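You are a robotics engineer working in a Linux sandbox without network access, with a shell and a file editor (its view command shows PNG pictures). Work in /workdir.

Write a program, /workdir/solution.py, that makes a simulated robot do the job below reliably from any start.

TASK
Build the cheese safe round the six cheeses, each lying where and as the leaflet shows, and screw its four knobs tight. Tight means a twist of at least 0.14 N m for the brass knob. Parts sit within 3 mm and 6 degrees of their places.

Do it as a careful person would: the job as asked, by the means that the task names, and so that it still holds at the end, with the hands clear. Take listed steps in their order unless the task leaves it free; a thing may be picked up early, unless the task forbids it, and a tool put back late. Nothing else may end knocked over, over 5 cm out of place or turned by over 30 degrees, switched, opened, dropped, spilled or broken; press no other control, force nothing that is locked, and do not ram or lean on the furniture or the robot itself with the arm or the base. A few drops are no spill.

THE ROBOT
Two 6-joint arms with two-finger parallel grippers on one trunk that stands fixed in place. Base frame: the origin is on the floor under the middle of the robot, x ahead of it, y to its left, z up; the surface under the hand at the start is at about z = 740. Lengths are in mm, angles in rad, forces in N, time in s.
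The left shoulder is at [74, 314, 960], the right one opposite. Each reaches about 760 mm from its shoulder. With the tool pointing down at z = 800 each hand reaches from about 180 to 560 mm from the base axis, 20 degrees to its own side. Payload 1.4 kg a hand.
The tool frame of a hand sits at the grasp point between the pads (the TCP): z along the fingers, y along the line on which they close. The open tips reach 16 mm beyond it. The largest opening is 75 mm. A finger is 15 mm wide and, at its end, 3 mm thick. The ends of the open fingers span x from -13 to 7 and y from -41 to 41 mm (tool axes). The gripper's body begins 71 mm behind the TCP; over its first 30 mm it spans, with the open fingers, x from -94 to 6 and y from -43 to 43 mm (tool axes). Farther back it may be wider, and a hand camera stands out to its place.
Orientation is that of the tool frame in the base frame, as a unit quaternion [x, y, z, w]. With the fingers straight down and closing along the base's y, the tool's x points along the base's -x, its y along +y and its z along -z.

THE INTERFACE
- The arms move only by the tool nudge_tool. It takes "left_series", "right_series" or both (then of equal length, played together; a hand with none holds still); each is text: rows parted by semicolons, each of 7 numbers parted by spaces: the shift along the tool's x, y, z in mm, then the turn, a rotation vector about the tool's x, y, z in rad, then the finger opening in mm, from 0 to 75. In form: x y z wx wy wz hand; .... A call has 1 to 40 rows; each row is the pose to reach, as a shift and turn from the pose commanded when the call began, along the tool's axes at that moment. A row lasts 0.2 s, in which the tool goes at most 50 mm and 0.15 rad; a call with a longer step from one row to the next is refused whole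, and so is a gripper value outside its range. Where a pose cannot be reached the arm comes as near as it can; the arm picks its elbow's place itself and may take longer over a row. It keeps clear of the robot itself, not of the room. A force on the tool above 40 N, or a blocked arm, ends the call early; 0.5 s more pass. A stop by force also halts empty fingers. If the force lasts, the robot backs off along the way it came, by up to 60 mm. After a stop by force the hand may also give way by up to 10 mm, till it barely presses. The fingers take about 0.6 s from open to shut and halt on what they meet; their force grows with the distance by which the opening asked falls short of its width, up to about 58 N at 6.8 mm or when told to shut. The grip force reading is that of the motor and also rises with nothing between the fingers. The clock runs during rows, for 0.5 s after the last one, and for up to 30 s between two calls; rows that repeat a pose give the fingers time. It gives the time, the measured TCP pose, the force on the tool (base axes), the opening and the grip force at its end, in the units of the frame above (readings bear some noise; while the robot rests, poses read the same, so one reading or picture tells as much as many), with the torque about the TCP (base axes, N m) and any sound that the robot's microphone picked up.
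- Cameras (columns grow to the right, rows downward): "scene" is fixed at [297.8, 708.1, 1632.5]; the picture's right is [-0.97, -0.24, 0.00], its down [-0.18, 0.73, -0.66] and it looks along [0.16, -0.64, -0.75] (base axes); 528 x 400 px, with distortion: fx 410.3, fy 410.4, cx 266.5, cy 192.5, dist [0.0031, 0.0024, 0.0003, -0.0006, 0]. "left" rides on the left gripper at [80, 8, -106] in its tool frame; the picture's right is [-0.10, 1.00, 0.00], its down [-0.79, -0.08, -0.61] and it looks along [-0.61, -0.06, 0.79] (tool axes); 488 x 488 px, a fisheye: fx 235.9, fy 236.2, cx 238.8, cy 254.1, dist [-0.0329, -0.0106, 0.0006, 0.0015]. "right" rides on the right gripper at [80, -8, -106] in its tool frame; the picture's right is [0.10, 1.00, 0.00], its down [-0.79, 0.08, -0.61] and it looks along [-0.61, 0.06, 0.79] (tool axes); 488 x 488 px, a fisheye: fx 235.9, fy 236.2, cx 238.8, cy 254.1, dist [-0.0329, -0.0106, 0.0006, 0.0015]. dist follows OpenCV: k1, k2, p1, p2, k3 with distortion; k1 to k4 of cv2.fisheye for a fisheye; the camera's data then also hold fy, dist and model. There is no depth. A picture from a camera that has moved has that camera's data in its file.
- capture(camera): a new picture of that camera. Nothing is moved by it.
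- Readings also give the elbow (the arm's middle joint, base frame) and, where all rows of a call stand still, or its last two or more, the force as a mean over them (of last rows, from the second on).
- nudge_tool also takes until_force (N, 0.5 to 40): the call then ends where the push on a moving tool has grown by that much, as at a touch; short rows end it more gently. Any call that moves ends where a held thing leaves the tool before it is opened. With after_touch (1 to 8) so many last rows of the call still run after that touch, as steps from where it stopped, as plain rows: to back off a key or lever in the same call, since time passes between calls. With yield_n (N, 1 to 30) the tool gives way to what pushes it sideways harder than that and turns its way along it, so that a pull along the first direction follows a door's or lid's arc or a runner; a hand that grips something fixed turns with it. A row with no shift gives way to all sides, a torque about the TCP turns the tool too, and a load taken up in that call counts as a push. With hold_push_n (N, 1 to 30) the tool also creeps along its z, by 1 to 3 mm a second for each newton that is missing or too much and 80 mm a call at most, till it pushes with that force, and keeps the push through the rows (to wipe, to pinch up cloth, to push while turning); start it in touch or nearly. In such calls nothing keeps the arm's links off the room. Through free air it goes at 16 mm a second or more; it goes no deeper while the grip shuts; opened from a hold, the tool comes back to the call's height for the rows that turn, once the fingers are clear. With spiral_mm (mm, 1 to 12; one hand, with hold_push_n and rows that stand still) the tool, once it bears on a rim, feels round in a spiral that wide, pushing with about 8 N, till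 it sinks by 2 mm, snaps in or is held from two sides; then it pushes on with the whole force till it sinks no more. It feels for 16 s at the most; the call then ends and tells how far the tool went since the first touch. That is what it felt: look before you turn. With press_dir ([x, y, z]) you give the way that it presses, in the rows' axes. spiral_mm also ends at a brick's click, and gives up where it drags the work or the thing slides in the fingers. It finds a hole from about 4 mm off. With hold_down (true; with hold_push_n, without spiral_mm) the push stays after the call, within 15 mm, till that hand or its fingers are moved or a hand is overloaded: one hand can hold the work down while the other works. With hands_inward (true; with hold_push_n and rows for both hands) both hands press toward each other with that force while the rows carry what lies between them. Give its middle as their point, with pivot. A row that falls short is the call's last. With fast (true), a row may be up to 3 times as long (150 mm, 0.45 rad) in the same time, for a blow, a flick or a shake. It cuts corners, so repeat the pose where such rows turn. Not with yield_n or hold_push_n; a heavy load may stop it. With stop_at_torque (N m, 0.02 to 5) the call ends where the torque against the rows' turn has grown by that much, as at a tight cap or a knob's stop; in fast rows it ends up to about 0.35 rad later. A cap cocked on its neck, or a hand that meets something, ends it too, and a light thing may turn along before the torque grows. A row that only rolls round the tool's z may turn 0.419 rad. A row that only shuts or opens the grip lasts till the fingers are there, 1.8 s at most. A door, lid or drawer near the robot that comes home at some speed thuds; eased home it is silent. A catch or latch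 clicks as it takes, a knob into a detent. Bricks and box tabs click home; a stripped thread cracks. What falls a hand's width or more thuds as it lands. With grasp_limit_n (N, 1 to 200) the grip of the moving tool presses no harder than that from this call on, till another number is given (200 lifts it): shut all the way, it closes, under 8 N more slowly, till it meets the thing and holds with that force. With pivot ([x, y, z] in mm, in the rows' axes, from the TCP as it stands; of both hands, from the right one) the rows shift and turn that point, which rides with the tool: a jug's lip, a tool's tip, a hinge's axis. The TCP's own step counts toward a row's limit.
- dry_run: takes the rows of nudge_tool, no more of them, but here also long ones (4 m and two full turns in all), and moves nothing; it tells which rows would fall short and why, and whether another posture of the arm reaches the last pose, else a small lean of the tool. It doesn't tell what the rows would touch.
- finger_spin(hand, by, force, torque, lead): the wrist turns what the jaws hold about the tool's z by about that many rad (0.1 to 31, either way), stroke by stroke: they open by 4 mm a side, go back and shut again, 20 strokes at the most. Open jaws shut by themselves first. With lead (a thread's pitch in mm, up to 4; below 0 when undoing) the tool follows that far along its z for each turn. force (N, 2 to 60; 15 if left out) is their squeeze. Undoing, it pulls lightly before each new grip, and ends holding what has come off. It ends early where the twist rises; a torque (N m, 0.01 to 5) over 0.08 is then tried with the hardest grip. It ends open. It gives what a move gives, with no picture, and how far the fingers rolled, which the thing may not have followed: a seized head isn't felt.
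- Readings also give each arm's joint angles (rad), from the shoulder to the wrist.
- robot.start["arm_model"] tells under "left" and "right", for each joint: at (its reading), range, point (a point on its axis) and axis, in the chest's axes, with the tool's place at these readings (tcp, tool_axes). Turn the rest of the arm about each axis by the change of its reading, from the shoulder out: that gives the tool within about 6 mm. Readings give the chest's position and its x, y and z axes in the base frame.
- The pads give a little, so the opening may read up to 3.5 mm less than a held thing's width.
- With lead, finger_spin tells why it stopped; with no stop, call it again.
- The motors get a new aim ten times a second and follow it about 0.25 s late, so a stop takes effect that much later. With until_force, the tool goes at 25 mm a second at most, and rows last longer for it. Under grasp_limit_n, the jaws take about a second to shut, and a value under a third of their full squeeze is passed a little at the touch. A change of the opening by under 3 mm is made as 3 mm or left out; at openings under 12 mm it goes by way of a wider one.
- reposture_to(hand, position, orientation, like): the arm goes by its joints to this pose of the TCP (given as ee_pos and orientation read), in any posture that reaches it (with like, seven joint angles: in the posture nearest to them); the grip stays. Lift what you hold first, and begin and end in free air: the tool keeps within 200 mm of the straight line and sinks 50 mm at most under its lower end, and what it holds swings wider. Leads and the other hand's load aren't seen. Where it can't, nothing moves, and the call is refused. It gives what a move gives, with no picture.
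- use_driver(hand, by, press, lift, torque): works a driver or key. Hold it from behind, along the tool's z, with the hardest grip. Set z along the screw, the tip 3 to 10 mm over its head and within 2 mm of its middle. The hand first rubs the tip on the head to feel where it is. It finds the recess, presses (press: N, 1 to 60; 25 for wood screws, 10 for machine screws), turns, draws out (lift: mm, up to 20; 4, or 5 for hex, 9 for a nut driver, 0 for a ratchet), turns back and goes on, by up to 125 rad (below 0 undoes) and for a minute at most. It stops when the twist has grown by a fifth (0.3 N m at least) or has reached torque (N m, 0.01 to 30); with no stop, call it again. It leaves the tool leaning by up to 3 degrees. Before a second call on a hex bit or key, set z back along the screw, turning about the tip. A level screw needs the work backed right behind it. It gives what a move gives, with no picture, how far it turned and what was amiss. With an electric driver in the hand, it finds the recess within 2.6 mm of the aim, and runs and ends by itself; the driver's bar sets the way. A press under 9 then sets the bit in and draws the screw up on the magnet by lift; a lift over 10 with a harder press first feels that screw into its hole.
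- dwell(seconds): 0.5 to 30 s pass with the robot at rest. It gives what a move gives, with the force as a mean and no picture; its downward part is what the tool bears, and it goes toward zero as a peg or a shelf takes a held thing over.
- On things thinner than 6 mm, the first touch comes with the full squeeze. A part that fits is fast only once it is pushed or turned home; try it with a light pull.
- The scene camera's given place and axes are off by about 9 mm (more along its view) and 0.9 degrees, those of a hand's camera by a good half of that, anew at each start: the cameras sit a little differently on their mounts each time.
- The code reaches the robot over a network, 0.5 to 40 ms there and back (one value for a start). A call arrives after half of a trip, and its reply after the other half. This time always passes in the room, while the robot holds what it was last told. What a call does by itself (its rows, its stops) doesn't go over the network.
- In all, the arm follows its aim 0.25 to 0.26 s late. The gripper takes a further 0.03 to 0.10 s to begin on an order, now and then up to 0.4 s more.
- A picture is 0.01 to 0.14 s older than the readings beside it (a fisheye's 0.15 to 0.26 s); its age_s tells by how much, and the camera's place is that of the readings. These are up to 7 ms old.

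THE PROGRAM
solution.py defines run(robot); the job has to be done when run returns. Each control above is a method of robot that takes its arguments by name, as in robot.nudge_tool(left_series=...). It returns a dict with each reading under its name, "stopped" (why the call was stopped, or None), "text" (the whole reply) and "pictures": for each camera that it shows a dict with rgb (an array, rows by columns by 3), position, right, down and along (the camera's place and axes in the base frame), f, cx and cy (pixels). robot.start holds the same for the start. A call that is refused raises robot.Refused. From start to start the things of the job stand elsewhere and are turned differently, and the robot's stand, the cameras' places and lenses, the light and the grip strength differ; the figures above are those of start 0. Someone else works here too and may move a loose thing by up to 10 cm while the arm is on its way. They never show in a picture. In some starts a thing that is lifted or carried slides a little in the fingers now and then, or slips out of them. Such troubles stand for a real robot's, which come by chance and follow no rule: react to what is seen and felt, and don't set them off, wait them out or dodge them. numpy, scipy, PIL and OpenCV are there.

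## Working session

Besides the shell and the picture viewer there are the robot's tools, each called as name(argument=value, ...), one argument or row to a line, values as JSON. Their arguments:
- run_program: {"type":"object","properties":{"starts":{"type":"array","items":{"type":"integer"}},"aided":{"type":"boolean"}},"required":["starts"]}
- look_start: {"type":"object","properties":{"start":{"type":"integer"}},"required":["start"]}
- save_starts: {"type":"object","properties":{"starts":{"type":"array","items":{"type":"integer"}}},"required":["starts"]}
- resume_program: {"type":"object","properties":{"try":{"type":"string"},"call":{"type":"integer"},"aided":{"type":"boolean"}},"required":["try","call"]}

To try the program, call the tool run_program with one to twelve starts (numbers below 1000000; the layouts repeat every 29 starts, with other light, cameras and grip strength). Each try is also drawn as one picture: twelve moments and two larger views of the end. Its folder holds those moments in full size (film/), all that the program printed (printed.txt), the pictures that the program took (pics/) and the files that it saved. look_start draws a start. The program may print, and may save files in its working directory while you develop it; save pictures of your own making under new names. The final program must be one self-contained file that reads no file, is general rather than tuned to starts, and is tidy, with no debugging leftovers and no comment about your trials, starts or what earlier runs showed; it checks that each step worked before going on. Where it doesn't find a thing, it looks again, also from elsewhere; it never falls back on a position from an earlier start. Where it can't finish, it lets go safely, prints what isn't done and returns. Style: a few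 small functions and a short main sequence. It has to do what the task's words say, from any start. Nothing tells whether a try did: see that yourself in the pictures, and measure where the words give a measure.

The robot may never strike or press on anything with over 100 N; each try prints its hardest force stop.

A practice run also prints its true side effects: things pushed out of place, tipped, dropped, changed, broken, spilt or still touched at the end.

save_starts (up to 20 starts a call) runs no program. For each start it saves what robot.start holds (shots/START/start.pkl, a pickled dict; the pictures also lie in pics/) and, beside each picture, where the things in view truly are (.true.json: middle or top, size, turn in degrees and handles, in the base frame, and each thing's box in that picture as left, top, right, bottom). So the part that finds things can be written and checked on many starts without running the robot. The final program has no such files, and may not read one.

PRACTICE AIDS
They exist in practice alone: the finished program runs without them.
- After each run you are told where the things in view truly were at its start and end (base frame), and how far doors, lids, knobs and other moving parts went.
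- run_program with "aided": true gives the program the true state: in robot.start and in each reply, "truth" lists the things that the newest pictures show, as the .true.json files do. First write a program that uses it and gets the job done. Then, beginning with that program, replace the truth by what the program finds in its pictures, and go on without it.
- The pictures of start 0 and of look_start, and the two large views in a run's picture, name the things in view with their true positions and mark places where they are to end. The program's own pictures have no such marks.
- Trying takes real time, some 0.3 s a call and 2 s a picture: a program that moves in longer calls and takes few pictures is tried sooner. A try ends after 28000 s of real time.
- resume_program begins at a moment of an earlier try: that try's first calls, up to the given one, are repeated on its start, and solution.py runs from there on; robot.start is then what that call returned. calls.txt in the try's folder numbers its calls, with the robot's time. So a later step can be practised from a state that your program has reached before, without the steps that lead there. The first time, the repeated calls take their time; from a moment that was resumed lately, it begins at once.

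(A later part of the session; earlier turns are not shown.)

```bash
cd /workdir && cat src/c_belief.py src/d_find.py
```

```text
# ---------------------------------------------------------------- what is known, and how pictures improve it

def spread(*values):
    """Six standard deviations from three in mm and three in degrees."""
    return np.array(values, float) * (1, 1, 1, DEG, DEG, DEG)


def lying(shift, turn):
    return spread(shift, shift, 0.25, 0.15, 0.15, turn)


class Belief:
    """The mean and covariance of all small unknown errors: of the arms, the cameras and the things."""

    def __init__(self):
        self.mean, self.cov = np.zeros(0), np.zeros((0, 0))
        self.things, self.arms = [], []

    def add(self, n):
        self.mean, self.cov = np.pad(self.mean, (0, n)), np.pad(self.cov, (0, n))
        return slice(len(self.mean) - n, len(self.mean))

    def reset(self, index, sigma):
        self.mean[index] = self.cov[index] = self.cov[:, index] = 0
        self.cov[index, index] = np.diag(np.square(sigma))

    def bodies(self):
        return [t for t in self.things if t.known] + [part for arm in self.arms for part in arm.parts]


class Frame:
    """An uncertain pose that rides on a parent frame (None: the room)."""

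    def __init__(self, belief, kind=None):
        self.belief, self.kind, self.shape, self.index = belief, kind, SHAPES.get(kind), belief.add(6)
        self.parent, self.pivot, self.rest, self.known = None, np.eye(4), np.eye(4), False

    def put(self, parent, local, sigma, pivot=None):
        self.parent, self.pivot, self.known = parent, local if pivot is None else pivot, True
        self.rest = inv(self.pivot) @ local
        self.belief.reset(self.index, sigma)
        return self

    def move_to(self, parent, sigma, pivot=None):
        self.put(parent, self.pose() if parent is None else inv(parent.pose()) @ self.pose(), sigma, pivot)

    def local(self):
        return self.pivot @ twist(self.belief.mean[self.index]) @ self.rest

    def pose(self):
        return self.local() if self.parent is None else self.parent.pose() @ self.local()

    def jacobian(self):
        """How the frame moves in the room (as a twist) with each unknown."""
        J = np.zeros((6, len(self.belief.mean))) if self.parent is None else self.parent.jacobian()
        G = self.pose() @ inv(self.rest)
        R = G[:3, :3]
        J[:, self.index] = np.block([[R, np.cross(G[:3, 3], R.T).T], [0 * R, R]])
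        return J

    def rides_on(self, frame):
        return self is frame or (self.parent is not None and self.parent.rides_on(frame))

    def with_riders(self):
        return [t for t in self.belief.things if t is self or (t.known and t.rides_on(self))]


class Linkage:
    """An arm whose true joint angles differ from the readings by offsets, sag, and a part that comes and goes."""

    OFFSET = np.array([0.8, 0.8, 0.8, 2.0, 2.0, 3.5]) * DEG
    SAG = np.array([0.0, 0.05, 0.05, 0.4, 0.4, 0.3]) * DEG
    PLAY = np.array([0.06, 0.06, 0.08, 0.15, 0.15, 0.3]) * DEG

    def __init__(self, belief, side, q, mount):
        self.belief, self.side, self.q, self.mount, self.tints = belief, side, q, mount, []
        self.offset, self.sag, self.play = belief.add(6), belief.add(6), belief.add(6)
        self.foot, self.camera = Frame(belief), Frame(belief)
        self.parts = [Frame(belief, kind).put(self, np.eye(4), np.zeros(6)) for kind in ("finger+", "finger-", "palm")]
        self.forget()
        self.set_reading(q, 75.0)
        belief.arms.append(self)

    def forget(self):
        self.belief.reset(self.offset, self.OFFSET)
        self.belief.reset(self.sag, 0.6 * self.SAG)
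        self.belief.reset(self.play, self.PLAY)
        self.foot.put(None, np.eye(4), spread(2, 2, 2, 0.4, 0.8, 0), pose((60, 300 * self.side, 920)))
        self.camera.put(self, self.mount, spread(3.5, 3.5, 6, 0.4, 0.4, 0.4))

    def set_reading(self, q, width):
        b, keep = self.belief, np.exp(-np.abs(q - self.q).sum() / 0.6)
        b.mean[self.play] *= keep
        b.cov[self.play] *= keep
        b.cov[:, self.play] *= keep
        b.cov[self.play, self.play] += np.diag(self.PLAY ** 2 * (1 - keep ** 2))
        self.q, self.width, self.load, self.cache = q, width, gravity(*chain(self.side, q)), (None, None)
        for finger, sign in zip(self.parts, (1, -1)):
            finger.pivot = pose(sign * width / 2 * EY)

    def error(self, load):
        x = self.belief.mean
        return x[self.offset] + x[self.play] + (self.SAG + x[self.sag]) * load

    def links(self):
        if self.cache[0] != self.belief.mean.tobytes():
            F, (points, axes, T) = self.foot.pose(), chain(self.side, self.q + self.error(self.load))
            self.cache = self.belief.mean.tobytes(), (apply(F, points), axes @ F[:3, :3].T, F @ T)
        return self.cache[1]

    def pose(self):
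        return self.links()[2]

    def jacobian(self):
        points, axes, _ = self.links()
        J, S = self.foot.jacobian(), np.hstack([np.cross(points, axes), axes]).T
        J[:, self.offset], J[:, self.play], J[:, self.sag] = S, S, S * self.load
        return J

    def rides_on(self, frame):
        return self is frame


def link_balls(points, axes):
    """Centres and radii of balls that cover an arm from its shoulder to its wrist."""
    upper, fore = np.linspace(points[1], points[2], 6), np.linspace(points[2], points[3], 7)
    return np.vstack([upper, fore, points[4], points[4] + 45 * unit(np.cross(points[4] - points[3], axes[3]))]), 45.0


def tone(rgb):
    """Log brightness, log red over blue, and greenness."""
    r, g, b = np.moveaxis(np.log(rgb + 10), -1, 0)
    return np.stack([np.log(rgb.mean(-1) + 10), r - b, g - (r + b) / 2], -1)


class Picture:
    """A fisheye picture, with the readings of both arms at its time."""

    def __init__(self, data, arm):
        self.arm, self.readings = arm, [(a.q, a.width) for a in arm.belief.arms]
        self.focal, self.centre = np.array([data["f"], data["fy"]]), np.array([data["cx"], data["cy"]])
        self.dist, self.raw, self.centre = data["dist"], data["rgb"], self.centre + (0.8, 0.6)
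        self.rgb = cv2.GaussianBlur(self.raw.astype(np.float32), (0, 0), 0.6)
        tones = tone(self.rgb[20:230:3, 60:430:3]).reshape(-1, 3)
        arm.tints.append(np.percentile(tones[tones[:, 0] >= np.median(tones[:, 0]), 1], 20))
        self.cast = np.array([0, np.median(arm.tints) + 0.29, 0])

    def recall(self):
        """Sets the arms' models as they stood for this picture."""
        for arm, reading in zip(self.arm.belief.arms, self.readings):
            arm.set_reading(*reading)
        return self

    def project(self, X):
        r = np.hypot(X[..., 0], X[..., 1]) + 1e-9
        angle = np.arctan2(r, X[..., 2])
        bent = angle * np.polyval([*self.dist[::-1], 1], np.minimum(angle, 1.5) ** 2)
        return X[..., :2] * (bent / r)[..., None] * self.focal + self.centre

    def shows(self, uv):
        return np.linalg.norm(uv - 243.5, axis=-1) < 233

    def colours(self, uv):
        return cv2.remap(self.rgb, uv.astype(np.float32), None, cv2.INTER_CUBIC).clip(0, 255)


def cast_rays(picture, rays, owner=None, solid=None):
    """Distance, paint and upward share of the normal of what each ray meets first, its own solid aside."""
    belief, eye = picture.arm.belief, picture.arm.camera.pose()[:3, 3]
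    depth = np.where(rays[:, 2] < -0.05, (TABLE - eye[2]) / np.minimum(rays[:, 2], -0.05), 1e4)
    paint, upward = np.where(depth < 1e4, PAINT["table"], PAINT["vague"]), np.ones(len(rays))
    for body in belief.bodies():
        T = body.pose()
        origin, local = apply(inv(T), eye), rays @ T[:3, :3]
        for k, s in enumerate(body.shape.solids):
            to_centre = s.centre - origin
            near = np.maximum(local @ to_centre, 0) ** 2 > to_centre @ to_centre - s.radius ** 2
            near = np.flatnonzero(near if owner is None else near & ((owner != id(body)) | (solid != k)))
            if len(near):
                t, normal = s.hit(origin, local[near])
                first = t < depth[near]
                near = near[first]
                depth[near], paint[near], upward[near] = t[first], s.paint, normal[first] @ T[2, :3]
    for arm in belief.arms:
        if arm is not picture.arm:
            centres, radius = link_balls(*arm.links()[:2])
            t = rays @ (centres - eye).T
            t = np.where((t > 0) & (np.sum((centres - eye) ** 2, 1) - t ** 2 < radius ** 2), t, np.inf).min(1)
            paint[t < depth] = PAINT["vague"]
            depth = np.minimum(depth, t)
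    return depth, paint, upward


def expected(paint, upward):
    tones = TONES[paint]
    tones[:, 0] -= np.where(paint == PAINT["black"], 0, 0.7 * (1 - np.clip(upward, 0, 1)))
    return tones


def visible_edges(picture, bodies):
    """For each body, the edge points in view and the tones expected on their left and right."""
    C, rows = picture.arm.camera.pose(), []
    for body in bodies:
        T, s = body.pose(), body.shape
        to_eye = apply(inv(T), C[:3, 3]) - s.points
        far = np.linalg.norm(to_eye, axis=1)
        left, right = np.sum(s.left * to_eye, 1) / far, np.sum(s.right * to_eye, 1) / far
        crease = np.sum(s.left * s.right, 1) < 0.8
        use = (np.maximum(left, right) > 0) & (crease | (np.minimum(left, right) < 0)) & (far < 750)
        use &= picture.shows(picture.project(apply(inv(C) @ T, s.points))) & (s.paint != PAINT["vague"])
        i = np.flatnonzero(use)
        rows.append((i, np.full(len(i), id(body)), s.solid[i], s.paint[i], -unit(to_eye[i]) @ T[:3, :3].T, far[i],
                     np.column_stack([left[i], right[i]]), np.column_stack([s.left[i], s.right[i]]).reshape(-1, 2, 3) @ T[2, :3]))
    index, owner, solid, paint, rays, far, facing, upward = map(np.concatenate, zip(*rows))
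    depth, behind, behind_up = cast_rays(picture, rays, owner, solid)
    sides = np.stack([expected(np.where(facing[:, k] > 0, paint, behind),
                               np.where(facing[:, k] > 0, upward[:, k], behind_up)) for k in (0, 1)], 1)
    contrast = np.linalg.norm((sides[:, 0, :3] - sides[:, 1, :3]) / (0.3, 0.3, 0.15), axis=1)
    sliver = (facing.min(1) > 0) & (facing.min(1) < 0.12)
    seen = (depth > far - 2.0) & (contrast > 1) & ~sliver & ((behind != PAINT["vague"]) | (depth > far + 10) | (facing.min(1) > 0))
    return {b: (index[m], sides[m]) for b in bodies for m in [seen & (owner == id(b))] if m.sum() >= 6}


def edge_geometry(picture, body, index):
    """Where edge points fall in the picture, the edges' normals there, and how they shift with a twist of the body."""
    C, T = picture.arm.camera.pose(), body.pose()
    X = apply(T, body.shape.points[index])
    seen = apply(inv(C), X)
    uv = picture.project(seen)
    slope = (picture.project(seen[:, None] + 0.01 * C[:3, :3]) - uv[:, None]) / 0.01
    along = unit(np.einsum("ni,nij->nj", body.shape.along[index] @ T[:3, :3].T, slope))
    normal = along[:, ::-1] * (-1, 1)
    g = np.einsum("nij,nj->ni", slope, normal)
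    return uv, normal, np.hstack([g, np.cross(X, g)])


def search_edges(picture, uv, normal, sides, sigma):
    """The likeliest edge on each normal: its offset in pixels and the belief in it."""
    reach = int(2.5 * sigma.max()) + 2
    steps = np.arange(-2 * reach - 4, 2 * reach + 5) / 2
    profile = picture.colours(uv[:, None] + steps[:, None] * normal[:, None])
    tones, steps = tone(profile) - picture.cast, steps[4:-4]
    rise = np.linalg.norm(profile[:, 2:] - profile[:, :-2], axis=2)
    before, here, after = rise[:, 2:-4], rise[:, 3:-3], rise[:, 4:-2]
    offset = steps + 0.25 * np.clip((after - before) / np.maximum(2 * here - before - after, 1e-6), -1, 1)
    offset -= 0.2 * np.tanh(2 * (tones[:, :-8, 0] - tones[:, 8:, 0]))
    strength = (here / (profile[:, 4:-4].mean(2) + 25) / 0.1) ** 2
    misfit = sum(np.minimum((((t - sides[:, k, None, :3]) / sides[:, k, None, 3:]) ** 2).sum(2), 9)
                 for k, t in enumerate((tones[:, :-8], tones[:, 8:])))
    chance = ((here > before) & (here >= after)) * strength / (1 + strength) * np.exp(-misfit / 4)
    chance *= np.exp(-0.5 * (offset / sigma[:, None]) ** 2)
    best = np.arange(len(uv)), chance.argmax(1)
    return offset[best], chance[best] / (chance.sum(1) + 0.04)


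def fit(picture, bodies, rounds=7, widest=12.0):
    """Fits the bodies' edges to the picture, updates the belief, and tells how well each body matched (0 to 1)."""
    belief, camera = picture.arm.belief, picture.arm.camera
    prior, scores, cov = belief.mean.copy(), {}, belief.cov
    for n in range(rounds):
        if n in (0, rounds // 2, rounds - 2):
            edges = visible_edges(picture, bodies)
        H, pull, eye = np.zeros_like(cov), np.zeros_like(prior), camera.jacobian()
        for body, (index, sides) in edges.items():
            uv, normal, J = edge_geometry(picture, body, index)
            A = body.jacobian() - eye
            doubt = np.sqrt(np.maximum(np.sum(J @ (A @ belief.cov @ A.T) * J, 1), 0))
            sigma = np.hypot(0.7, np.minimum(doubt, widest) * max(0, 1 - n / (rounds - 2.0)) ** 2)
            offset, weight = search_edges(picture, uv, normal, sides, sigma)
            scores[body] = weight.mean(), len(index)
            weight *= min(1, 25 / (weight.sum() + 1e-6)) / (0.6 * sigma) ** 2
            H += A.T @ (J.T * weight) @ J @ A
            pull += A.T @ (J.T @ (weight * offset))
        cov = np.linalg.solve(np.eye(len(H)) + belief.cov @ H, belief.cov)
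        belief.mean = prior + cov @ (pull + H @ (belief.mean - prior))
    belief.cov = (cov + cov.T) / 2
    return scores


# ---------------------------------------------------------------- finding things on the table

CELL = 3.0
GRID = np.stack(np.meshgrid(np.arange(120, 860, CELL), np.arange(-700, 600, CELL), indexing="ij"), -1)
SYMMETRY = {"knob": 0, "white": 0, "yellow": 0, "square": 4, "pyramid": 4, "heart": 1, "post": 1, "post rack": 1}


class Overhead:
    """Maps from above: how much each spot, at a given height, looks like a given paint in some pictures."""

    def __init__(self, pictures):
        self.pictures, self.views, self.spots, self.maps = pictures, [], {}, {}
        for picture in pictures:
            C, hidden = picture.recall().arm.camera.pose(), np.zeros((488, 488), np.uint8)
            for part in picture.arm.parts:
                for solid in part.shape.solids:
                    corners = solid.rings.reshape(-1, 3)
                    X = apply(inv(C) @ part.pose(), (corners[:, None] + corners).reshape(-1, 3) / 2)
                    if X[:, 2].min() > -40:
                        cv2.fillConvexPoly(hidden, cv2.convexHull(picture.project(X).astype(np.int32)), 1)
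            clear = cv2.circle(np.zeros_like(hidden), (244, 244), 233, 1, -1) > cv2.dilate(hidden, np.ones((7, 7)))
            self.views.append((picture, C, clear.astype(np.float32), tone(picture.rgb) - picture.cast))

    def level(self, height):
        if height not in self.spots:
            self.spots[height] = []
            for picture, C, clear, tones in self.views:
                X = apply(inv(C), np.dstack([GRID, np.full(GRID.shape[:2], TABLE + height)]))
                uv, far = picture.project(X).astype(np.float32), np.linalg.norm(X, axis=2)
                weight = cv2.remap(clear, uv, None, cv2.INTER_NEAREST) * (350 / far) ** 3 * (C[2, 3] - TABLE) / far
                self.spots[height].append((cv2.remap(tones.astype(np.float32), uv, None, cv2.INTER_LINEAR), weight))
        return self.spots[height]

    def likeness(self, paint, height):
        if (paint, height) not in self.maps:
            mean, sigma = TONES[paint, :3], TONES[paint, 3:] * ((1.6, 1, 1) if paint == PAINT["table"] else 1)
            spots = self.level(height)
            total = sum(w / (1 + (np.sum(((t - mean) / sigma) ** 2, 2) / 5) ** 2) for t, w in spots)
            self.maps[paint, height] = (total / (sum(w for _, w in spots) + 0.01)).astype(np.float32)
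        return self.maps[paint, height]

    def candidates(self, thing, allowed, count):
        """The poses on the table at which the maps look most like the thing with what rides on it."""
        inside, around = top_view(thing)
        folds = SYMMETRY.get(thing.kind, 2)
        yaws = np.arange(0, 2 * np.pi / folds, (6 if thing.shape.high[0] > 60 else 12) * DEG) if folds else [0.0]

        def match(marks, yaw):
            total = np.zeros(np.add(GRID.shape[:2], 120), np.float32)
            for x, y, height, paint in marks:
                i, j = 60 - np.round(rot(yaw * EZ)[:2, :2] @ (x, y) / CELL).astype(int)
                total[i:i + len(GRID), j:j + GRID.shape[1]] += self.likeness(paint, height)
            return total[60:-60, 60:-60] / len(marks)
        scores, found = np.array([match(inside, a) ** 2 * match(around, a) for a in yaws]) * allowed, []
        while len(found) < count and scores.max() > 0.02:
            k, i, j = np.unravel_index(scores.argmax(), scores.shape)
            found.append((flat(*GRID[i, j], TABLE, yaws[k]), scores.max()))
            turn = np.abs(np.angle(np.exp(1j * folds * (np.array(yaws) - yaws[k])))) / max(folds, 1)
            scores[turn < 0.6, max(i - 5, 0):i + 6, max(j - 5, 0):j + 7] = 0
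        return found


def top_view(thing):
    """Marks (x, y, height, paint) on a thing as seen from above, and on the table round it."""
    low, high = thing.shape.low[:2] - 14, thing.shape.high[:2] + 14
    step = np.clip((high - low).max() / 60, 2, 4)
    xy = np.stack(np.meshgrid(*(np.arange(a, b, step) for a, b in zip(low, high)), indexing="ij"), -1)
    height, paint = np.zeros(xy.shape[:2]), np.zeros(xy.shape[:2], np.uint8)
    eye, rays = 1e5 * EZ, unit(np.dstack([xy, np.full(xy.shape[:2], -1e5)])).reshape(-1, 3)
    for part in thing.with_riders():
        T = np.eye(4) if part is thing else inv(part.pose()) @ thing.pose()
        for solid in part.shape.solids:
            z = 1e5 + (solid.hit(apply(T, eye), rays @ T[:3, :3].T)[0] * rays[:, 2]).reshape(height.shape)
            paint[z > height], height = solid.paint, np.maximum(height, z)
    height = np.round(height / 4) * 4
    depth = cv2.distanceTransform((paint > 0).astype(np.uint8), cv2.DIST_L2, 3) * step
    away = cv2.distanceTransform((paint == 0).astype(np.uint8), cv2.DIST_L2, 3) * step
    marks, pick = np.dstack([xy, height, paint]), np.random.default_rng(0).permutation
    inside = [pick(marks[(paint == p) & (depth > 3) & (depth < 30 + 99 * (p == PAINT["mat"]))])[:24]
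              for p in np.unique(paint) if p not in (0, PAINT["hole"], PAINT["vague"])]
    around = pick(marks[(away > 5) & (away < 11)])[:30]
    around[:, 2] = np.round(thing.shape.high[2] / 8) * 4
    return ([(x, y, z, int(p)) for x, y, z, p in group] for group in (np.vstack(inside), around))


def footprint(thing, T=None):
    low, high = thing.shape.low, thing.shape.high
    corners = rect(*(high - low)[:2] / 2, *(high + low)[:2] / 2)
    return apply(thing.pose() if T is None else T, np.column_stack([corners, np.zeros(4)]))[:, :2]


def covered(things):
    mask = np.zeros(GRID.shape[:2], np.uint8)
    for thing in things:
        cv2.fillConvexPoly(mask, np.round((footprint(thing) - GRID[0, 0]) / CELL)[:, ::-1].astype(np.int32), 1)
    return mask > 0


def try_pose(thing, T, pictures, sigma):
    """Fits a thing from a guessed pose in the pictures that show it best, and tells how well it matched."""
    thing.put(None, T, sigma)
    group, worth = thing.with_riders(), []
    for picture in pictures:
        far = np.linalg.norm(picture.recall().arm.camera.pose()[:3, 3] - T[:3, 3])
        worth.append(sum(len(index) for index, _ in visible_edges(picture, group).values()) / far ** 2)
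    best = [pictures[i] for i in np.argsort(worth)[::-1][:3] if worth[i] > 0]
    scores = [s for p in best for s in fit(p.recall(), group, widest=5).values()]
    return sum(match * n for match, n in scores) / (sum(n for _, n in scores) + 3)


def find(things, overhead, sigma=lying(3, 5), least=0.5):
    """Looks for things that lie on the table; the best matches claim their places first."""
    belief, offers = things[0].belief, []
    for thing in things:
        thing.known = False
    for kind in dict.fromkeys(t.kind for t in things):
        alike = [t for t in things if t.kind == kind]
        taken = covered([t for t in belief.things if t.known and t.parent is None])
        for T, likeness in overhead.candidates(alike[0], ~taken, 2 * len(alike) + 2):
            saved = belief.mean.copy(), belief.cov.copy()
            match = try_pose(alike[0], T, overhead.pictures, sigma)
            offers.append((match + 0.3 * likeness, match, kind, alike[0].pose()))
            (belief.mean, belief.cov), alike[0].known = saved, False
    for _, match, kind, T in sorted(offers, key=lambda offer: -offer[0]):
        thing = next((t for t in things if t.kind == kind and not t.known), None)
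        free = all(np.linalg.norm((t.pose() - T)[:2, 3]) > 20 for t in things if t.known)
        if thing and free and match > least:
            try_pose(thing, flat(*T[:2, 3], TABLE, yaw_of(T)), overhead.pictures, sigma)
    return offers
```

```bash
cd /workdir && cat src/e_motion.py src/x_log.py src/x1.py dev.py lay.py tools.py
```

```text
# ---------------------------------------------------------------- moving an arm

class Trouble(Exception):
    """A step did not go as planned."""


def eased(n):
    t = np.arange(1, n + 1) / n
    return t - np.sin(2 * np.pi * t) / (4 * np.pi)


class Arm(Linkage):
    """One arm. Poses given to it are true poses in the room; `aim` is the command, in the terms of its readings."""

    def __init__(self, robot, belief, hand):
        self.robot, self.hand, self.side, self.opening = robot, hand, SIDE[hand], 75.0
        self.aim = self.as_read(robot.start)
        mount = inv(self.aim) @ self.camera_of(robot.start["pictures"][hand])
        super().__init__(belief, self.side, ik(self.side, self.aim)[0], mount)
        self.reply = robot.start

    @staticmethod
    def camera_of(data):
        return pose(data["position"], np.column_stack([data["right"], data["down"], data["along"]]))

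    def as_read(self, reply):
        return pose(reply[self.hand + "_ee_pos"], fk(self.side, np.delete(reply[self.hand + "_joint angles"], 2))[:3, :3])

    def read(self, reply):
        self.reply = reply
        self.set_reading(ik(self.side, self.as_read(reply))[0], reply[self.hand + "_width"])

    def joints_for(self, T):
        q = ik(self.side, inv(self.foot.pose()) @ T)[0]
        return q - self.error(gravity(*chain(self.side, q)))

    def lag(self):
        """How far the tool trails its command."""
        return self.aim[:3, 3] - fk(self.side, self.q)[:3, 3]

    def play(self, aims, rest=1, **options):
        """Sends a row for each pose; tells whether all of them ran."""
        aims = list(aims) + [aims[-1]] * rest
        for k in range(0, len(aims), 40):
            steps = [inv(self.aim) @ T for T in aims[k:k + 40]]
            rows = "; ".join(" ".join("%.4f" % v for v in (*D[:3, 3], *rotvec(D[:3, :3]), self.opening)) for D in steps)
            reply = self.robot.nudge_tool(**{self.hand + "_series": rows}, **options)
            self.aim = self.aim @ steps[-1]
            for arm in self.belief.arms:
                arm.read(reply)
            if reply["stopped"] or "out of reach" in reply["text"]:
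                self.aim = fk(self.side, self.q)
                return False
        return True

    def follow(self, path, speed=1.0):
        """Goes through joint angles along straight lines in joint space."""
        aims, last = [], ik(self.side, self.aim)[0]
        for q in path:
            poses = [fk(self.side, v) for v in np.linspace(last, q, 9)]
            size = max(max(d / 45, a / 0.14) for d, a in map(gap, poses, poses[1:])) * 8
            n = int(1.5 * max(size, np.abs(q - last).max() / 0.14) / speed) + 2
            aims, last = aims + [fk(self.side, last + (q - last) * t) for t in eased(n)], q
        return self.play(aims)

    def line(self, T, step=12.0, **options):
        """Goes straight to a pose, by about `step` mm a row."""
        goal = fk(self.side, self.joints_for(T))
        d, a = gap(self.aim, goal)
        n = int(max(d / step, a / 0.08)) + 1
        return self.play([between(self.aim, goal, t) for t in eased(n)], **options)

    def nudge(self, shift, turn=(0, 0, 0), rows=1, **options):
        """Changes the command by a shift and a turn in the room's axes."""
        goal = pose(self.aim[:3, 3] + shift, rot(turn) @ self.aim[:3, :3])
        return self.play([between(self.aim, goal, t) for t in eased(rows)], **options)

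    def look(self):
        data = self.robot.capture(camera=self.hand)["pictures"][self.hand]
        self.set_reading(ik(self.side, self.camera_of(data) @ inv(self.mount))[0], self.width)
        return Picture(data, self)


import pickle, time
class Spy:
    def __init__(s, robot): s.r, s.start, s.Refused, s.log = robot, robot.start, robot.Refused, [robot.start]
    def __getattr__(s, name):
        def call(**kw):
            r = getattr(s.r, name)(**kw); k = dict(r, call=name, args=kw)
            if "pictures" in r: k["pictures"] = {c: dict(p, rgb=cv2.imencode(".png", p["rgb"])[1]) for c, p in r["pictures"].items()}
            s.log.append(k); return r
        return call
    def save(s): pickle.dump(s.log, open("log.pkl", "wb"))
VIEWS = [((420, 60, 1070), -0.15, 30, 0), ((400, 170, 1020), -0.9, 25, 10), ((340, 60, 990), 0.25, 8, -8),
         ((330, 330, 1010), 0.1, 10, 0), ((480, 380, 1010), -0.1, 32, 0), ((390, 430, 1000), -1.3, 15, 20)]
def run(robot):
    robot = Spy(robot); b = Belief(); arms = [Arm(robot, b, h) for h in SIDE]
    park = lambda a: a.follow([a.joints_for(pose((250, 520 * a.side, 1000), tool_frame(0.6 * a.side, 0.2)))])
    park(arms[0])
    for a in arms[::-1]:
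        s = a.side
        for (x, y, z), yaw, tilt, lean in VIEWS:
            T = pose((x, y * s - 40, z), tool_frame(yaw * s, tilt * DEG, lean * s * DEG))
            a.follow([a.joints_for(T)]); a.play([a.aim], rest=1); a.look()
        park(a)
    a = arms[1]; rng = np.random.default_rng(1)
    for k in range(12):
        T = pose((rng.uniform(330, 450), rng.uniform(-350, -100), rng.uniform(900, 950)), tool_frame(rng.uniform(-.5, .8), rng.uniform(.3, .6)))
        a.line(T, 15); o = []
        for i in range(6):
            M = a.pose(); e = T[:3, 3] - M[:3, 3]; w = rotvec(T[:3, :3] @ M[:3, :3].T); o.append("%.1f/%.2f" % (np.linalg.norm(e), np.linalg.norm(w) / DEG))
            g = (1, .6, 0)[k % 3]
            a.nudge(e * g, w * g, rows=1 + k % 2, rest=k % 2)
        print(k % 3, k % 2, *o)
    robot.save()
import glob, pickle, json, os, sys, time
from tools import montage
for f in sorted(glob.glob('/workdir/src/[a-h]_*.py')): exec(compile(open(f).read(),f,'exec'))
np.set_printoptions(precision=2,suppress=True,linewidth=170)
def start(s): return pickle.load(open('/workdir/shots/%d/start.pkl'%s,'rb'))
def log(run,s='*'): return pickle.load(open(glob.glob('/workdir/runs/%03d_start%s/log.pkl'%(run,s))[0],'rb'))
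def cam_pose(p): return pose(p["position"], np.column_stack([p["right"], p["down"], p["along"]]))
def truth(s):
    T=[]
    for f in glob.glob('/workdir/shots/%d/pics/*.true.json'%(s%29)):
        for t in json.load(open(f))['things']:
            if not any(u['name']==t['name'] and np.linalg.norm(np.subtract(u['centre'],t['centre']))<3 for u in T): T.append(t)
    return T
def reading(r,h):
    T=fk(SIDE[h],np.delete(r[h+'_joint angles'],2)); T[:3,3]=r[h+'_ee_pos']; return T
def world(r):
    b=Belief(); arms={}
    for h in SIDE:
        T=reading(r,h); arms[h]=Linkage(b,SIDE[h],ik(SIDE[h],T)[0],inv(T)@cam_pose(r['pictures'][h]))
    return b,arms
def take(arm,p,w=75.0):
    arm.set_reading(ik(arm.side,cam_pose(p)@inv(arm.mount))[0],w); return Picture(p,arm)
def overlay(pic,bodies,scale=3,box=None,found=True):
    im=(255*(pic.raw[...,::-1]/255.)**.75).astype(np.uint8)
    if box is None: box=(0,0,488,488)
    x0,y0,x1,y1=box
    im=cv2.resize(im[y0:y1,x0:x1],None,fx=scale,fy=scale,interpolation=cv2.INTER_CUBIC)
    for b,(i,s) in visible_edges(pic,bodies).items():
        uv,n,J=edge_geometry(pic,b,i); o,w=search_edges(pic,uv,n,s,np.full(len(i),.7))
        for p,ww in zip(uv,w):
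            cv2.circle(im,tuple((((p-(x0,y0)+.5)*scale-.5)*16).astype(int)),16 if scale<5 else 24,(0,255,0) if ww>.5 else (0,0,255),-1,cv2.LINE_AA,4)
    return im[::-1,::-1].copy()
def crop(pic,body,bodies=None,size=480):
    uv=pic.project(apply(inv(pic.arm.camera.pose())@body.pose(),body.shape.points)); c=(uv.min(0)+uv.max(0))/2; r=int(min(243,(uv.max(0)-uv.min(0)).max()/2+6))
    c=np.clip(c,r,488-r).astype(int)
    im=overlay(pic,bodies or [body],size/(2*r),(c[0]-r,c[1]-r,c[0]+r,c[1]+r)); return cv2.resize(im,(size,size))
KIND={'short gauze panel':'short','marble base':'base','wooden roof':'roof','round white cheese':'white','log cheese':'log','slatted shelf':'shelf','heart cheese':'heart','long gauze panel':'long','grooved post':'post','pyramid cheese':'pyramid','round yellow cheese':'yellow','square cheese':'square'}
def true_pose(t):
    k=KIND[t['name']]; return flat(*t['centre'][:2],t['foot_top_z'][0]+(TENON if k=='post' else 0),t['yaw']*DEG)
def from_truth(b,T):
    for t in T:
        k=KIND[t['name']]; b.things.append(Frame(b,k).put(None,true_pose(t),lying(.6,.5) if k not in('post','short','long') else spread(.6,.6,1.5,.5,.5,.5)))
    for k,ns in (('post rack',('post',)),('panel rack',('short','long'))):
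        P=[t.pose() for t in b.things if t.kind in ns]
        if len(P)==4: b.things.append(Frame(b,k).put(None,flat(*np.mean(P,0)[:2,3],TABLE,yaw_of(P[0])),lying(1,.6)))
def shots(L):
    last=L[0]
    for r in L:
        if 'left_width' in r: last=r
        for h,p in r.get('pictures',{}).items():
            if h in SIDE: yield h,p,last
def retake(arms,h,p,last):
    for o in SIDE:
        if o!=h: arms[o].set_reading(ik(SIDE[o],reading(last,o))[0],last[o+'_width'])
    return take(arms[h],p,last[h+'_width'])
def pixel_rays(pic,uv):
    d=(uv-pic.centre)/pic.focal; r=np.linalg.norm(d,axis=-1)+1e-9; t=r.copy()
    for _ in range(6): t=r/np.polyval([*pic.dist[::-1],1],t*t)
    return np.concatenate([d*(np.sin(t)/r)[...,None],np.cos(t)[...,None]],-1)
def paint_samples(pic):
    uv=np.stack(np.meshgrid(np.arange(0,488,2.),np.arange(0,340,2.)),-1); C=pic.arm.camera.pose()
    R=pixel_rays(pic,uv).reshape(-1,3)@C[:3,:3].T; d,p,u=cast_rays(pic,R); X=C[:3,3]+R*d[:,None]
    code=(p*3+np.where(u>.9,0,np.where(abs(u)<.35,1,2))).reshape(uv.shape[:2]).astype(np.uint8); k=np.ones((3,3),np.uint8)
    ok=((cv2.erode(code,k)==cv2.dilate(code,k))&pic.shows(uv)).ravel()&(d<600)&((p!=0)|((X[:,0]>330)&(X[:,0]<700)&(X[:,1]>-550)&(X[:,1]<450)))
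    return code.ravel()[ok],tone(pic.rgb[:340:2,::2]).reshape(-1,3)[ok]
def log(run,s='*'):
    L=pickle.load(open(glob.glob('/workdir/runs/%03d_start%s/log.pkl'%(run,s))[0],'rb'))
    for r in L:
        for p in r.get('pictures',{}).values():
            if p['rgb'].ndim<3: p['rgb']=cv2.imdecode(p['rgb'],1)
    return L
from dev0 import *
def truth(s):
    T=[]
    for f in glob.glob('/workdir/shots/%d/pics/*.true.json'%s):
        for t in json.load(open(f))['things']:
            if not any(u['name']==t['name'] and np.linalg.norm(np.subtract(u['centre'],t['centre']))<3 for u in T): T.append(t)
    return T
if __name__=='__main__':
  for s in range(29):
    T=truth(s); g=lambda n:[t for t in T if n in t['name']]
    b=g('base')[0]; P=g('post'); N=g('panel')
    o='%2d B(%3d,%4d,%4d)'%(s,*b['centre'][:2],(b['yaw']+45)%180-45)
    if P:
        P.sort(key=lambda t:t['centre'][1]); o+=' P%d(%3d,%3d)-(%3d,%3d)'%(len(P),*P[0]['centre'][:2],*P[-1]['centre'][:2])
    if N:
        N.sort(key=lambda t:t['centre'][0]); t=N[-1]; a=np.radians(t['yaw']+90); n=np.array([np.cos(a),np.sin(a)]); c=np.array(t['centre'][:2])-(60,300)
        o+=' N%d far(%3d,%3d) n%3d D%3d off%4d'%(len(N),*t['centre'][:2],t['yaw']+90,c@n,c@[-n[1],n[0]])
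    for n in ('shelf','roof'):
        for t in g(n): o+=' %s(%3d,%4d,%4d)'%(n[0],*t['centre'][:2],(t['yaw']+45)%180-45)
    o+=' cmin %d'%min(t['centre'][0] for t in T)
    print(o)
  print(set(t['name'] for s in range(29) for t in truth(s)))
import cv2, numpy as np, json, pickle, glob, os
def montage(files, cols, scale=1.0, out='tmp/m.png', labels=None):
    ims=[cv2.imread(f) if isinstance(f,str) else f for f in files]
    ims=[cv2.resize(i,None,fx=scale,fy=scale,interpolation=cv2.INTER_CUBIC if scale>1 else cv2.INTER_AREA) for i in ims]
    h=max(i.shape[0] for i in ims); w=max(i.shape[1] for i in ims)
    rows=(len(ims)+cols-1)//cols
    M=np.zeros((rows*h,cols*w,3),np.uint8)
    for k,i in enumerate(ims):
        r,c=divmod(k,cols); M[r*h:r*h+i.shape[0],c*w:c*w+i.shape[1]]=i
        if labels: cv2.putText(M,str(labels[k]),(c*w+4,r*h+16),0,0.55,(0,255,0),2)
    cv2.imwrite(out,M)
```

run_program(
  starts=[0,3,9,14,17,21],
  aided=true,
)

```text
start 0: the program crashed; ended at 0 s after 0 calls; force stops 0; side effects: none; picture: runs/015_start0/film.png
truly, at the start (base frame, mm): marble base middle [688.0, 15.0, 752.0], turned 176.0 degrees; grooved post middle [494.0, 318.0, 820.0], turned 89.0 degrees; grooved post middle [493.0, 268.0, 820.0], turned 89.0 degrees; grooved post middle [492.0, 218.0, 820.0], turned 89.0 degrees; grooved post middle [492.0, 168.0, 820.0], turned 89.0 degrees; short gauze panel middle [573.0, 240.0, 800.0], turned -90.0 degrees; short gauze panel middle [611.0, 240.0, 800.0], turned -90.0 degrees; long gauze panel middle [649.0, 240.0, 800.0], turned -90.0 degrees; long gauze panel middle [687.0, 240.0, 800.0], turned -90.0 degrees; slatted shelf middle [450.0, -453.0, 768.0], turned -79.0 degrees; wooden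 roof middle [652.0, -372.0, 758.0], turned -86.0 degrees; round white cheese middle [382.0, 12.0, 757.0], turned 42.0 degrees; pyramid cheese middle [488.0, -164.0, 759.0], turned -23.0 degrees; round yellow cheese middle [667.0, -190.0, 753.0], turned 17.0 degrees; heart cheese middle [461.0, -298.0, 752.0], turned -179.0 degrees; log cheese middle [486.0, -50.0, 754.0], turned 41.0 degrees
truly, at the end (base frame, mm): marble base middle [688.0, 15.0, 752.0], turned 176.0 degrees; grooved post middle [494.0, 318.0, 820.0], turned 89.0 degrees; grooved post middle [493.0, 268.0, 820.0], turned 89.0 degrees; grooved post middle [492.0, 218.0, 820.0], turned 89.0 degrees; grooved post middle [492.0, 168.0, 820.0], turned 89.0 degrees; short gauze panel middle [573.0, 240.0, 800.0], turned -90.0 degrees; short gauze panel middle [611.0, 240.0, 800.0], turned -90.0 degrees; long gauze panel middle [649.0, 240.0, 800.0], turned -90.0 degrees; long gauze panel middle [687.0, 240.0, 800.0], turned -90.0 degrees; slatted shelf middle [450.0, -453.0, 768.0], turned -79.0 degrees; wooden roof middle [652.0, -372.0, 758.0], turned -86.0 degrees; round white cheese middle [382.0, 12.0, 757.0], turned 42.0 degrees; pyramid cheese middle [488.0, -164.0, 759.0], turned -23.0 degrees; round yellow cheese middle [667.0, -190.0, 753.0], turned 17.0 degrees; heart cheese middle [461.0, -298.0, 752.0], turned -179.0 degrees; log cheese middle [486.0, -50.0, 754.0], turned 41.0 degrees
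Traceback (most recent call last):
  File "solution.py", line 836, in run
    park(arms[0])
    ~~~~^^^^^^^^^
  File "solution.py", line 835, in <lambda>
    park = lambda a: a.follow([a.joints_for(pose((250, 520 * a.side, 1000), tool_frame(0.6 * a.side, 0.2)))])
                     ~~~~~~~~^^^^^^^^^^^^^^^^^^^^^^^^^^^^^^^^^^^^^^^^^^^^^^^^^^^^^^^^^^^^^^^^^^^^^^^^^^^^^^^^
  File "solution.py", line 801, in follow
    return self.play(aims)
           ~~~~~~~~~^^^^^^
TypeError: 'slice' object is not callable

start 3: the program crashed; ended at 0 s after 0 calls; force stops 0; side effects: none; picture: runs/015_start3/film.png
truly, at the start (base frame, mm): marble base middle [638.0, -130.0, 752.0], turned -96.0 degrees; grooved post middle [490.0, 291.0, 820.0], turned 93.0 degrees; grooved post middle [493.0, 241.0, 820.0], turned 93.0 degrees; grooved post middle [496.0, 191.0, 820.0], turned 93.0 degrees; grooved post middle [499.0, 141.0, 820.0], turned 93.0 degrees; short gauze panel middle [604.0, 169.0, 800.0], turned -106.0 degrees; short gauze panel middle [641.0, 158.0, 800.0], turned -106.0 degrees; long gauze panel middle [677.0, 148.0, 800.0], turned -106.0 degrees; long gauze panel middle [714.0, 138.0, 800.0], turned -106.0 degrees; slatted shelf middle [381.0, -524.0, 768.0], turned -94.0 degrees; wooden roof middle [558.0, -453.0, 758.0], turned -89.0 degrees; round white cheese middle [473.0, -145.0, 757.0], turned -133.0 degrees; pyramid cheese middle [415.0, -353.0, 759.0], turned -98.0 degrees; round yellow cheese middle [373.0, -46.0, 753.0], turned 14.0 degrees; heart cheese middle [344.0, -380.0, 752.0], turned 5.0 degrees; log cheese middle [341.0, 325.0, 754.0], turned -20.0 degrees
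truly, at the end (base frame, mm): marble base middle [638.0, -130.0, 752.0], turned -96.0 degrees; grooved post middle [490.0, 291.0, 820.0], turned 93.0 degrees; grooved post middle [493.0, 241.0, 820.0], turned 93.0 degrees; grooved post middle [496.0, 191.0, 820.0], turned 93.0 degrees; grooved post middle [499.0, 141.0, 820.0], turned 93.0 degrees; short gauze panel middle [604.0, 169.0, 800.0], turned -106.0 degrees; short gauze panel middle [641.0, 158.0, 800.0], turned -106.0 degrees; long gauze panel middle [677.0, 148.0, 800.0], turned -106.0 degrees; long gauze panel middle [714.0, 138.0, 800.0], turned -106.0 degrees; slatted shelf middle [381.0, -524.0, 768.0], turned -94.0 degrees; wooden roof middle [558.0, -453.0, 758.0], turned -89.0 degrees; round white cheese middle [473.0, -145.0, 757.0], turned -133.0 degrees; pyramid cheese middle [415.0, -353.0, 759.0], turned -98.0 degrees; round yellow cheese middle [373.0, -46.0, 753.0], turned 14.0 degrees; heart cheese middle [344.0, -380.0, 752.0], turned 5.0 degrees; log cheese middle [341.0, 325.0, 754.0], turned -20.0 degrees
Traceback (most recent call last):
  File "solution.py", line 836, in run
    park(arms[0])
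    ~~~~^^^^^^^^^
  File "solution.py", line 835, in <lambda>
    park = lambda a: a.follow([a.joints_for(pose((250, 520 * a.side, 1000), tool_frame(0.6 * a.side, 0.2)))])
                     ~~~~~~~~^^^^^^^^^^^^^^^^^^^^^^^^^^^^^^^^^^^^^^^^^^^^^^^^^^^^^^^^^^^^^^^^^^^^^^^^^^^^^^^^
  File "solution.py", line 801, in follow
    return self.play(aims)
           ~~~~~~~~~^^^^^^
TypeError: 'slice' object is not callable

start 9: the program crashed; ended at 0 s after 0 calls; force stops 0; side effects: none; picture: runs/015_start9/film.png
truly, at the start (base frame, mm): marble base middle [549.0, -197.0, 752.0], turned -90.0 degrees; grooved post middle [475.0, 151.0, 820.0], turned 93.0 degrees; grooved post middle [478.0, 101.0, 820.0], turned 93.0 degrees; grooved post middle [480.0, 51.0, 820.0], turned 93.0 degrees; grooved post middle [483.0, 1.0, 820.0], turned 93.0 degrees; short gauze panel middle [598.0, 104.0, 800.0], turned -93.0 degrees; short gauze panel middle [636.0, 103.0, 800.0], turned -93.0 degrees; long gauze panel middle [674.0, 101.0, 800.0], turned -93.0 degrees; long gauze panel middle [712.0, 99.0, 800.0], turned -93.0 degrees; slatted shelf middle [411.0, -508.0, 768.0], turned -105.0 degrees; wooden roof middle [602.0, -458.0, 758.0], turned -93.0 degrees; round white cheese middle [731.0, -90.0, 757.0], turned 62.0 degrees; pyramid cheese middle [329.0, -118.0, 759.0], turned -72.0 degrees; round yellow cheese middle [335.0, -256.0, 753.0], turned 132.0 degrees; heart cheese middle [408.0, -252.0, 752.0], turned -85.0 degrees; log cheese middle [356.0, 46.0, 754.0], turned -93.0 degrees
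truly, at the end (base frame, mm): marble base middle [549.0, -197.0, 752.0], turned -90.0 degrees; grooved post middle [475.0, 151.0, 820.0], turned 93.0 degrees; grooved post middle [478.0, 101.0, 820.0], turned 93.0 degrees; grooved post middle [480.0, 51.0, 820.0], turned 93.0 degrees; grooved post middle [483.0, 1.0, 820.0], turned 93.0 degrees; short gauze panel middle [598.0, 104.0, 800.0], turned -93.0 degrees; short gauze panel middle [636.0, 103.0, 800.0], turned -93.0 degrees; long gauze panel middle [674.0, 101.0, 800.0], turned -93.0 degrees; long gauze panel middle [712.0, 99.0, 800.0], turned -93.0 degrees; slatted shelf middle [411.0, -508.0, 768.0], turned -105.0 degrees; wooden roof middle [602.0, -458.0, 758.0], turned -93.0 degrees; round white cheese middle [731.0, -90.0, 757.0], turned 62.0 degrees; pyramid cheese middle [329.0, -118.0, 759.0], turned -72.0 degrees; round yellow cheese middle [335.0, -256.0, 753.0], turned 132.0 degrees; heart cheese middle [408.0, -252.0, 752.0], turned -85.0 degrees; log cheese middle [356.0, 46.0, 754.0], turned -93.0 degrees
Traceback (most recent call last):
  File "solution.py", line 836, in run
    park(arms[0])
    ~~~~^^^^^^^^^
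  File "solution.py", line 835, in <lambda>
    park = lambda a: a.follow([a.joints_for(pose((250, 520 * a.side, 1000), tool_frame(0.6 * a.side, 0.2)))])
                     ~~~~~~~~^^^^^^^^^^^^^^^^^^^^^^^^^^^^^^^^^^^^^^^^^^^^^^^^^^^^^^^^^^^^^^^^^^^^^^^^^^^^^^^^
  File "solution.py", line 801, in follow
    return self.play(aims)
           ~~~~~~~~~^^^^^^
TypeError: 'slice' object is not callable

start 14: the program crashed; ended at 0 s after 0 calls; force stops 0; side effects: none; picture: runs/015_start14/film.png
truly, at the start (base frame, mm): marble base middle [599.0, -31.0, 752.0], turned -101.0 degrees; grooved post middle [298.0, 289.0, 820.0], turned 85.0 degrees; grooved post middle [294.0, 239.0, 820.0], turned 85.0 degrees; grooved post middle [290.0, 189.0, 820.0], turned 85.0 degrees; grooved post middle [286.0, 139.0, 820.0], turned 85.0 degrees; short gauze panel middle [409.0, 248.0, 800.0], turned -96.0 degrees; short gauze panel middle [447.0, 244.0, 800.0], turned -96.0 degrees; long gauze panel middle [485.0, 239.0, 800.0], turned -96.0 degrees; long gauze panel middle [523.0, 235.0, 800.0], turned -96.0 degrees; slatted shelf middle [248.0, -358.0, 768.0], turned -89.0 degrees; wooden roof middle [435.0, -424.0, 758.0], turned 81.0 degrees; round white cheese middle [277.0, -212.0, 757.0], turned 110.0 degrees; pyramid cheese middle [359.0, -240.0, 759.0], turned -110.0 degrees; round yellow cheese middle [419.0, 27.0, 753.0], turned 61.0 degrees; heart cheese middle [302.0, -126.0, 752.0], turned -40.0 degrees; log cheese middle [186.0, 32.0, 754.0], turned -125.0 degrees
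truly, at the end (base frame, mm): marble base middle [599.0, -31.0, 752.0], turned -101.0 degrees; grooved post middle [298.0, 289.0, 820.0], turned 85.0 degrees; grooved post middle [294.0, 239.0, 820.0], turned 85.0 degrees; grooved post middle [290.0, 189.0, 820.0], turned 85.0 degrees; grooved post middle [286.0, 139.0, 820.0], turned 85.0 degrees; short gauze panel middle [409.0, 248.0, 800.0], turned -96.0 degrees; short gauze panel middle [447.0, 244.0, 800.0], turned -96.0 degrees; long gauze panel middle [485.0, 239.0, 800.0], turned -96.0 degrees; long gauze panel middle [523.0, 235.0, 800.0], turned -96.0 degrees; slatted shelf middle [248.0, -358.0, 768.0], turned -89.0 degrees; wooden roof middle [435.0, -424.0, 758.0], turned 81.0 degrees; round white cheese middle [277.0, -212.0, 757.0], turned 110.0 degrees; pyramid cheese middle [359.0, -240.0, 759.0], turned -110.0 degrees; round yellow cheese middle [419.0, 27.0, 753.0], turned 61.0 degrees; heart cheese middle [302.0, -126.0, 752.0], turned -40.0 degrees; log cheese middle [186.0, 32.0, 754.0], turned -125.0 degrees
Traceback (most recent call last):
  File "solution.py", line 836, in run
    park(arms[0])
    ~~~~^^^^^^^^^
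  File "solution.py", line 835, in <lambda>
    park = lambda a: a.follow([a.joints_for(pose((250, 520 * a.side, 1000), tool_frame(0.6 * a.side, 0.2)))])
                     ~~~~~~~~^^^^^^^^^^^^^^^^^^^^^^^^^^^^^^^^^^^^^^^^^^^^^^^^^^^^^^^^^^^^^^^^^^^^^^^^^^^^^^^^
  File "solution.py", line 801, in follow
    return self.play(aims)
           ~~~~~~~~~^^^^^^
TypeError: 'slice' object is not callable

start 17: the program crashed; ended at 0 s after 0 calls; force stops 0; side effects: none; picture: runs/015_start17/film.png
truly, at the start (base frame, mm): marble base middle [534.0, -32.0, 752.0], turned -92.0 degrees; grooved post middle [375.0, 410.0, 820.0], turned 90.0 degrees; grooved post middle [375.0, 360.0, 820.0], turned 90.0 degrees; grooved post middle [375.0, 310.0, 820.0], turned 90.0 degrees; grooved post middle [375.0, 260.0, 820.0], turned 90.0 degrees; short gauze panel middle [483.0, 263.0, 800.0], turned -92.0 degrees; short gauze panel middle [521.0, 261.0, 800.0], turned -92.0 degrees; long gauze panel middle [559.0, 260.0, 800.0], turned -92.0 degrees; long gauze panel middle [597.0, 258.0, 800.0], turned -92.0 degrees; slatted shelf middle [330.0, -318.0, 768.0], turned -82.0 degrees; wooden roof middle [517.0, -298.0, 758.0], turned -88.0 degrees; round white cheese middle [279.0, 280.0, 757.0], turned 4.0 degrees; pyramid cheese middle [330.0, -153.0, 759.0], turned 29.0 degrees; round yellow cheese middle [268.0, 51.0, 753.0], turned -115.0 degrees; heart cheese middle [324.0, -61.0, 752.0], turned 180.0 degrees; log cheese middle [701.0, 96.0, 754.0], turned -47.0 degrees
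truly, at the end (base frame, mm): marble base middle [534.0, -32.0, 752.0], turned -92.0 degrees; grooved post middle [375.0, 410.0, 820.0], turned 90.0 degrees; grooved post middle [375.0, 360.0, 820.0], turned 90.0 degrees; grooved post middle [375.0, 310.0, 820.0], turned 90.0 degrees; grooved post middle [375.0, 260.0, 820.0], turned 90.0 degrees; short gauze panel middle [483.0, 263.0, 800.0], turned -92.0 degrees; short gauze panel middle [521.0, 261.0, 800.0], turned -92.0 degrees; long gauze panel middle [559.0, 260.0, 800.0], turned -92.0 degrees; long gauze panel middle [597.0, 258.0, 800.0], turned -92.0 degrees; slatted shelf middle [330.0, -318.0, 768.0], turned -82.0 degrees; wooden roof middle [517.0, -298.0, 758.0], turned -88.0 degrees; round white cheese middle [279.0, 280.0, 757.0], turned 4.0 degrees; pyramid cheese middle [330.0, -153.0, 759.0], turned 29.0 degrees; round yellow cheese middle [268.0, 51.0, 753.0], turned -115.0 degrees; heart cheese middle [324.0, -61.0, 752.0], turned 180.0 degrees; log cheese middle [701.0, 96.0, 754.0], turned -47.0 degrees
Traceback (most recent call last):
  File "solution.py", line 836, in run
    park(arms[0])
    ~~~~^^^^^^^^^
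  File "solution.py", line 835, in <lambda>
    park = lambda a: a.follow([a.joints_for(pose((250, 520 * a.side, 1000), tool_frame(0.6 * a.side, 0.2)))])
                     ~~~~~~~~^^^^^^^^^^^^^^^^^^^^^^^^^^^^^^^^^^^^^^^^^^^^^^^^^^^^^^^^^^^^^^^^^^^^^^^^^^^^^^^^
  File "solution.py", line 801, in follow
    return self.play(aims)
           ~~~~~~~~~^^^^^^
TypeError: 'slice' object is not callable

start 21: the program crashed; ended at 0 s after 0 calls; force stops 0; side effects: none; picture: runs/015_start21/film.png
truly, at the start (base frame, mm): marble base middle [545.0, -170.0, 752.0], turned -172.0 degrees; grooved post middle [431.0, 256.0, 820.0], turned 99.0 degrees; grooved post middle [438.0, 206.0, 820.0], turned 99.0 degrees; grooved post middle [446.0, 157.0, 820.0], turned 99.0 degrees; grooved post middle [453.0, 108.0, 820.0], turned 99.0 degrees; short gauze panel middle [616.0, 138.0, 800.0], turned -121.0 degrees; short gauze panel middle [648.0, 118.0, 800.0], turned -121.0 degrees; long gauze panel middle [681.0, 99.0, 800.0], turned -121.0 degrees; long gauze panel middle [714.0, 79.0, 800.0], turned -121.0 degrees; slatted shelf middle [378.0, -499.0, 768.0], turned -76.0 degrees; wooden roof middle [580.0, -476.0, 758.0], turned -89.0 degrees; round white cheese middle [357.0, -43.0, 757.0], turned -100.0 degrees; pyramid cheese middle [366.0, -224.0, 759.0], turned 173.0 degrees; round yellow cheese middle [316.0, -337.0, 753.0], turned 11.0 degrees; heart cheese middle [399.0, -329.0, 752.0], turned -99.0 degrees; log cheese middle [472.0, 44.0, 754.0], turned 91.0 degrees
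truly, at the end (base frame, mm): marble base middle [545.0, -170.0, 752.0], turned -172.0 degrees; grooved post middle [431.0, 256.0, 820.0], turned 99.0 degrees; grooved post middle [438.0, 206.0, 820.0], turned 99.0 degrees; grooved post middle [446.0, 157.0, 820.0], turned 99.0 degrees; grooved post middle [453.0, 108.0, 820.0], turned 99.0 degrees; short gauze panel middle [616.0, 138.0, 800.0], turned -121.0 degrees; short gauze panel middle [648.0, 118.0, 800.0], turned -121.0 degrees; long gauze panel middle [681.0, 99.0, 800.0], turned -121.0 degrees; long gauze panel middle [714.0, 79.0, 800.0], turned -121.0 degrees; slatted shelf middle [378.0, -499.0, 768.0], turned -76.0 degrees; wooden roof middle [580.0, -476.0, 758.0], turned -89.0 degrees; round white cheese middle [357.0, -43.0, 757.0], turned -100.0 degrees; pyramid cheese middle [366.0, -224.0, 759.0], turned 173.0 degrees; round yellow cheese middle [316.0, -337.0, 753.0], turned 11.0 degrees; heart cheese middle [399.0, -329.0, 752.0], turned -99.0 degrees; log cheese middle [472.0, 44.0, 754.0], turned 91.0 degrees
Traceback (most recent call last):
  File "solution.py", line 836, in run
    park(arms[0])
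    ~~~~^^^^^^^^^
  File "solution.py", line 835, in <lambda>
    park = lambda a: a.follow([a.joints_for(pose((250, 520 * a.side, 1000), tool_frame(0.6 * a.side, 0.2)))])
                     ~~~~~~~~^^^^^^^^^^^^^^^^^^^^^^^^^^^^^^^^^^^^^^^^^^^^^^^^^^^^^^^^^^^^^^^^^^^^^^^^^^^^^^^^
  File "solution.py", line 801, in follow
    return self.play(aims)
           ~~~~~~~~~^^^^^^
TypeError: 'slice' object is not callable
```

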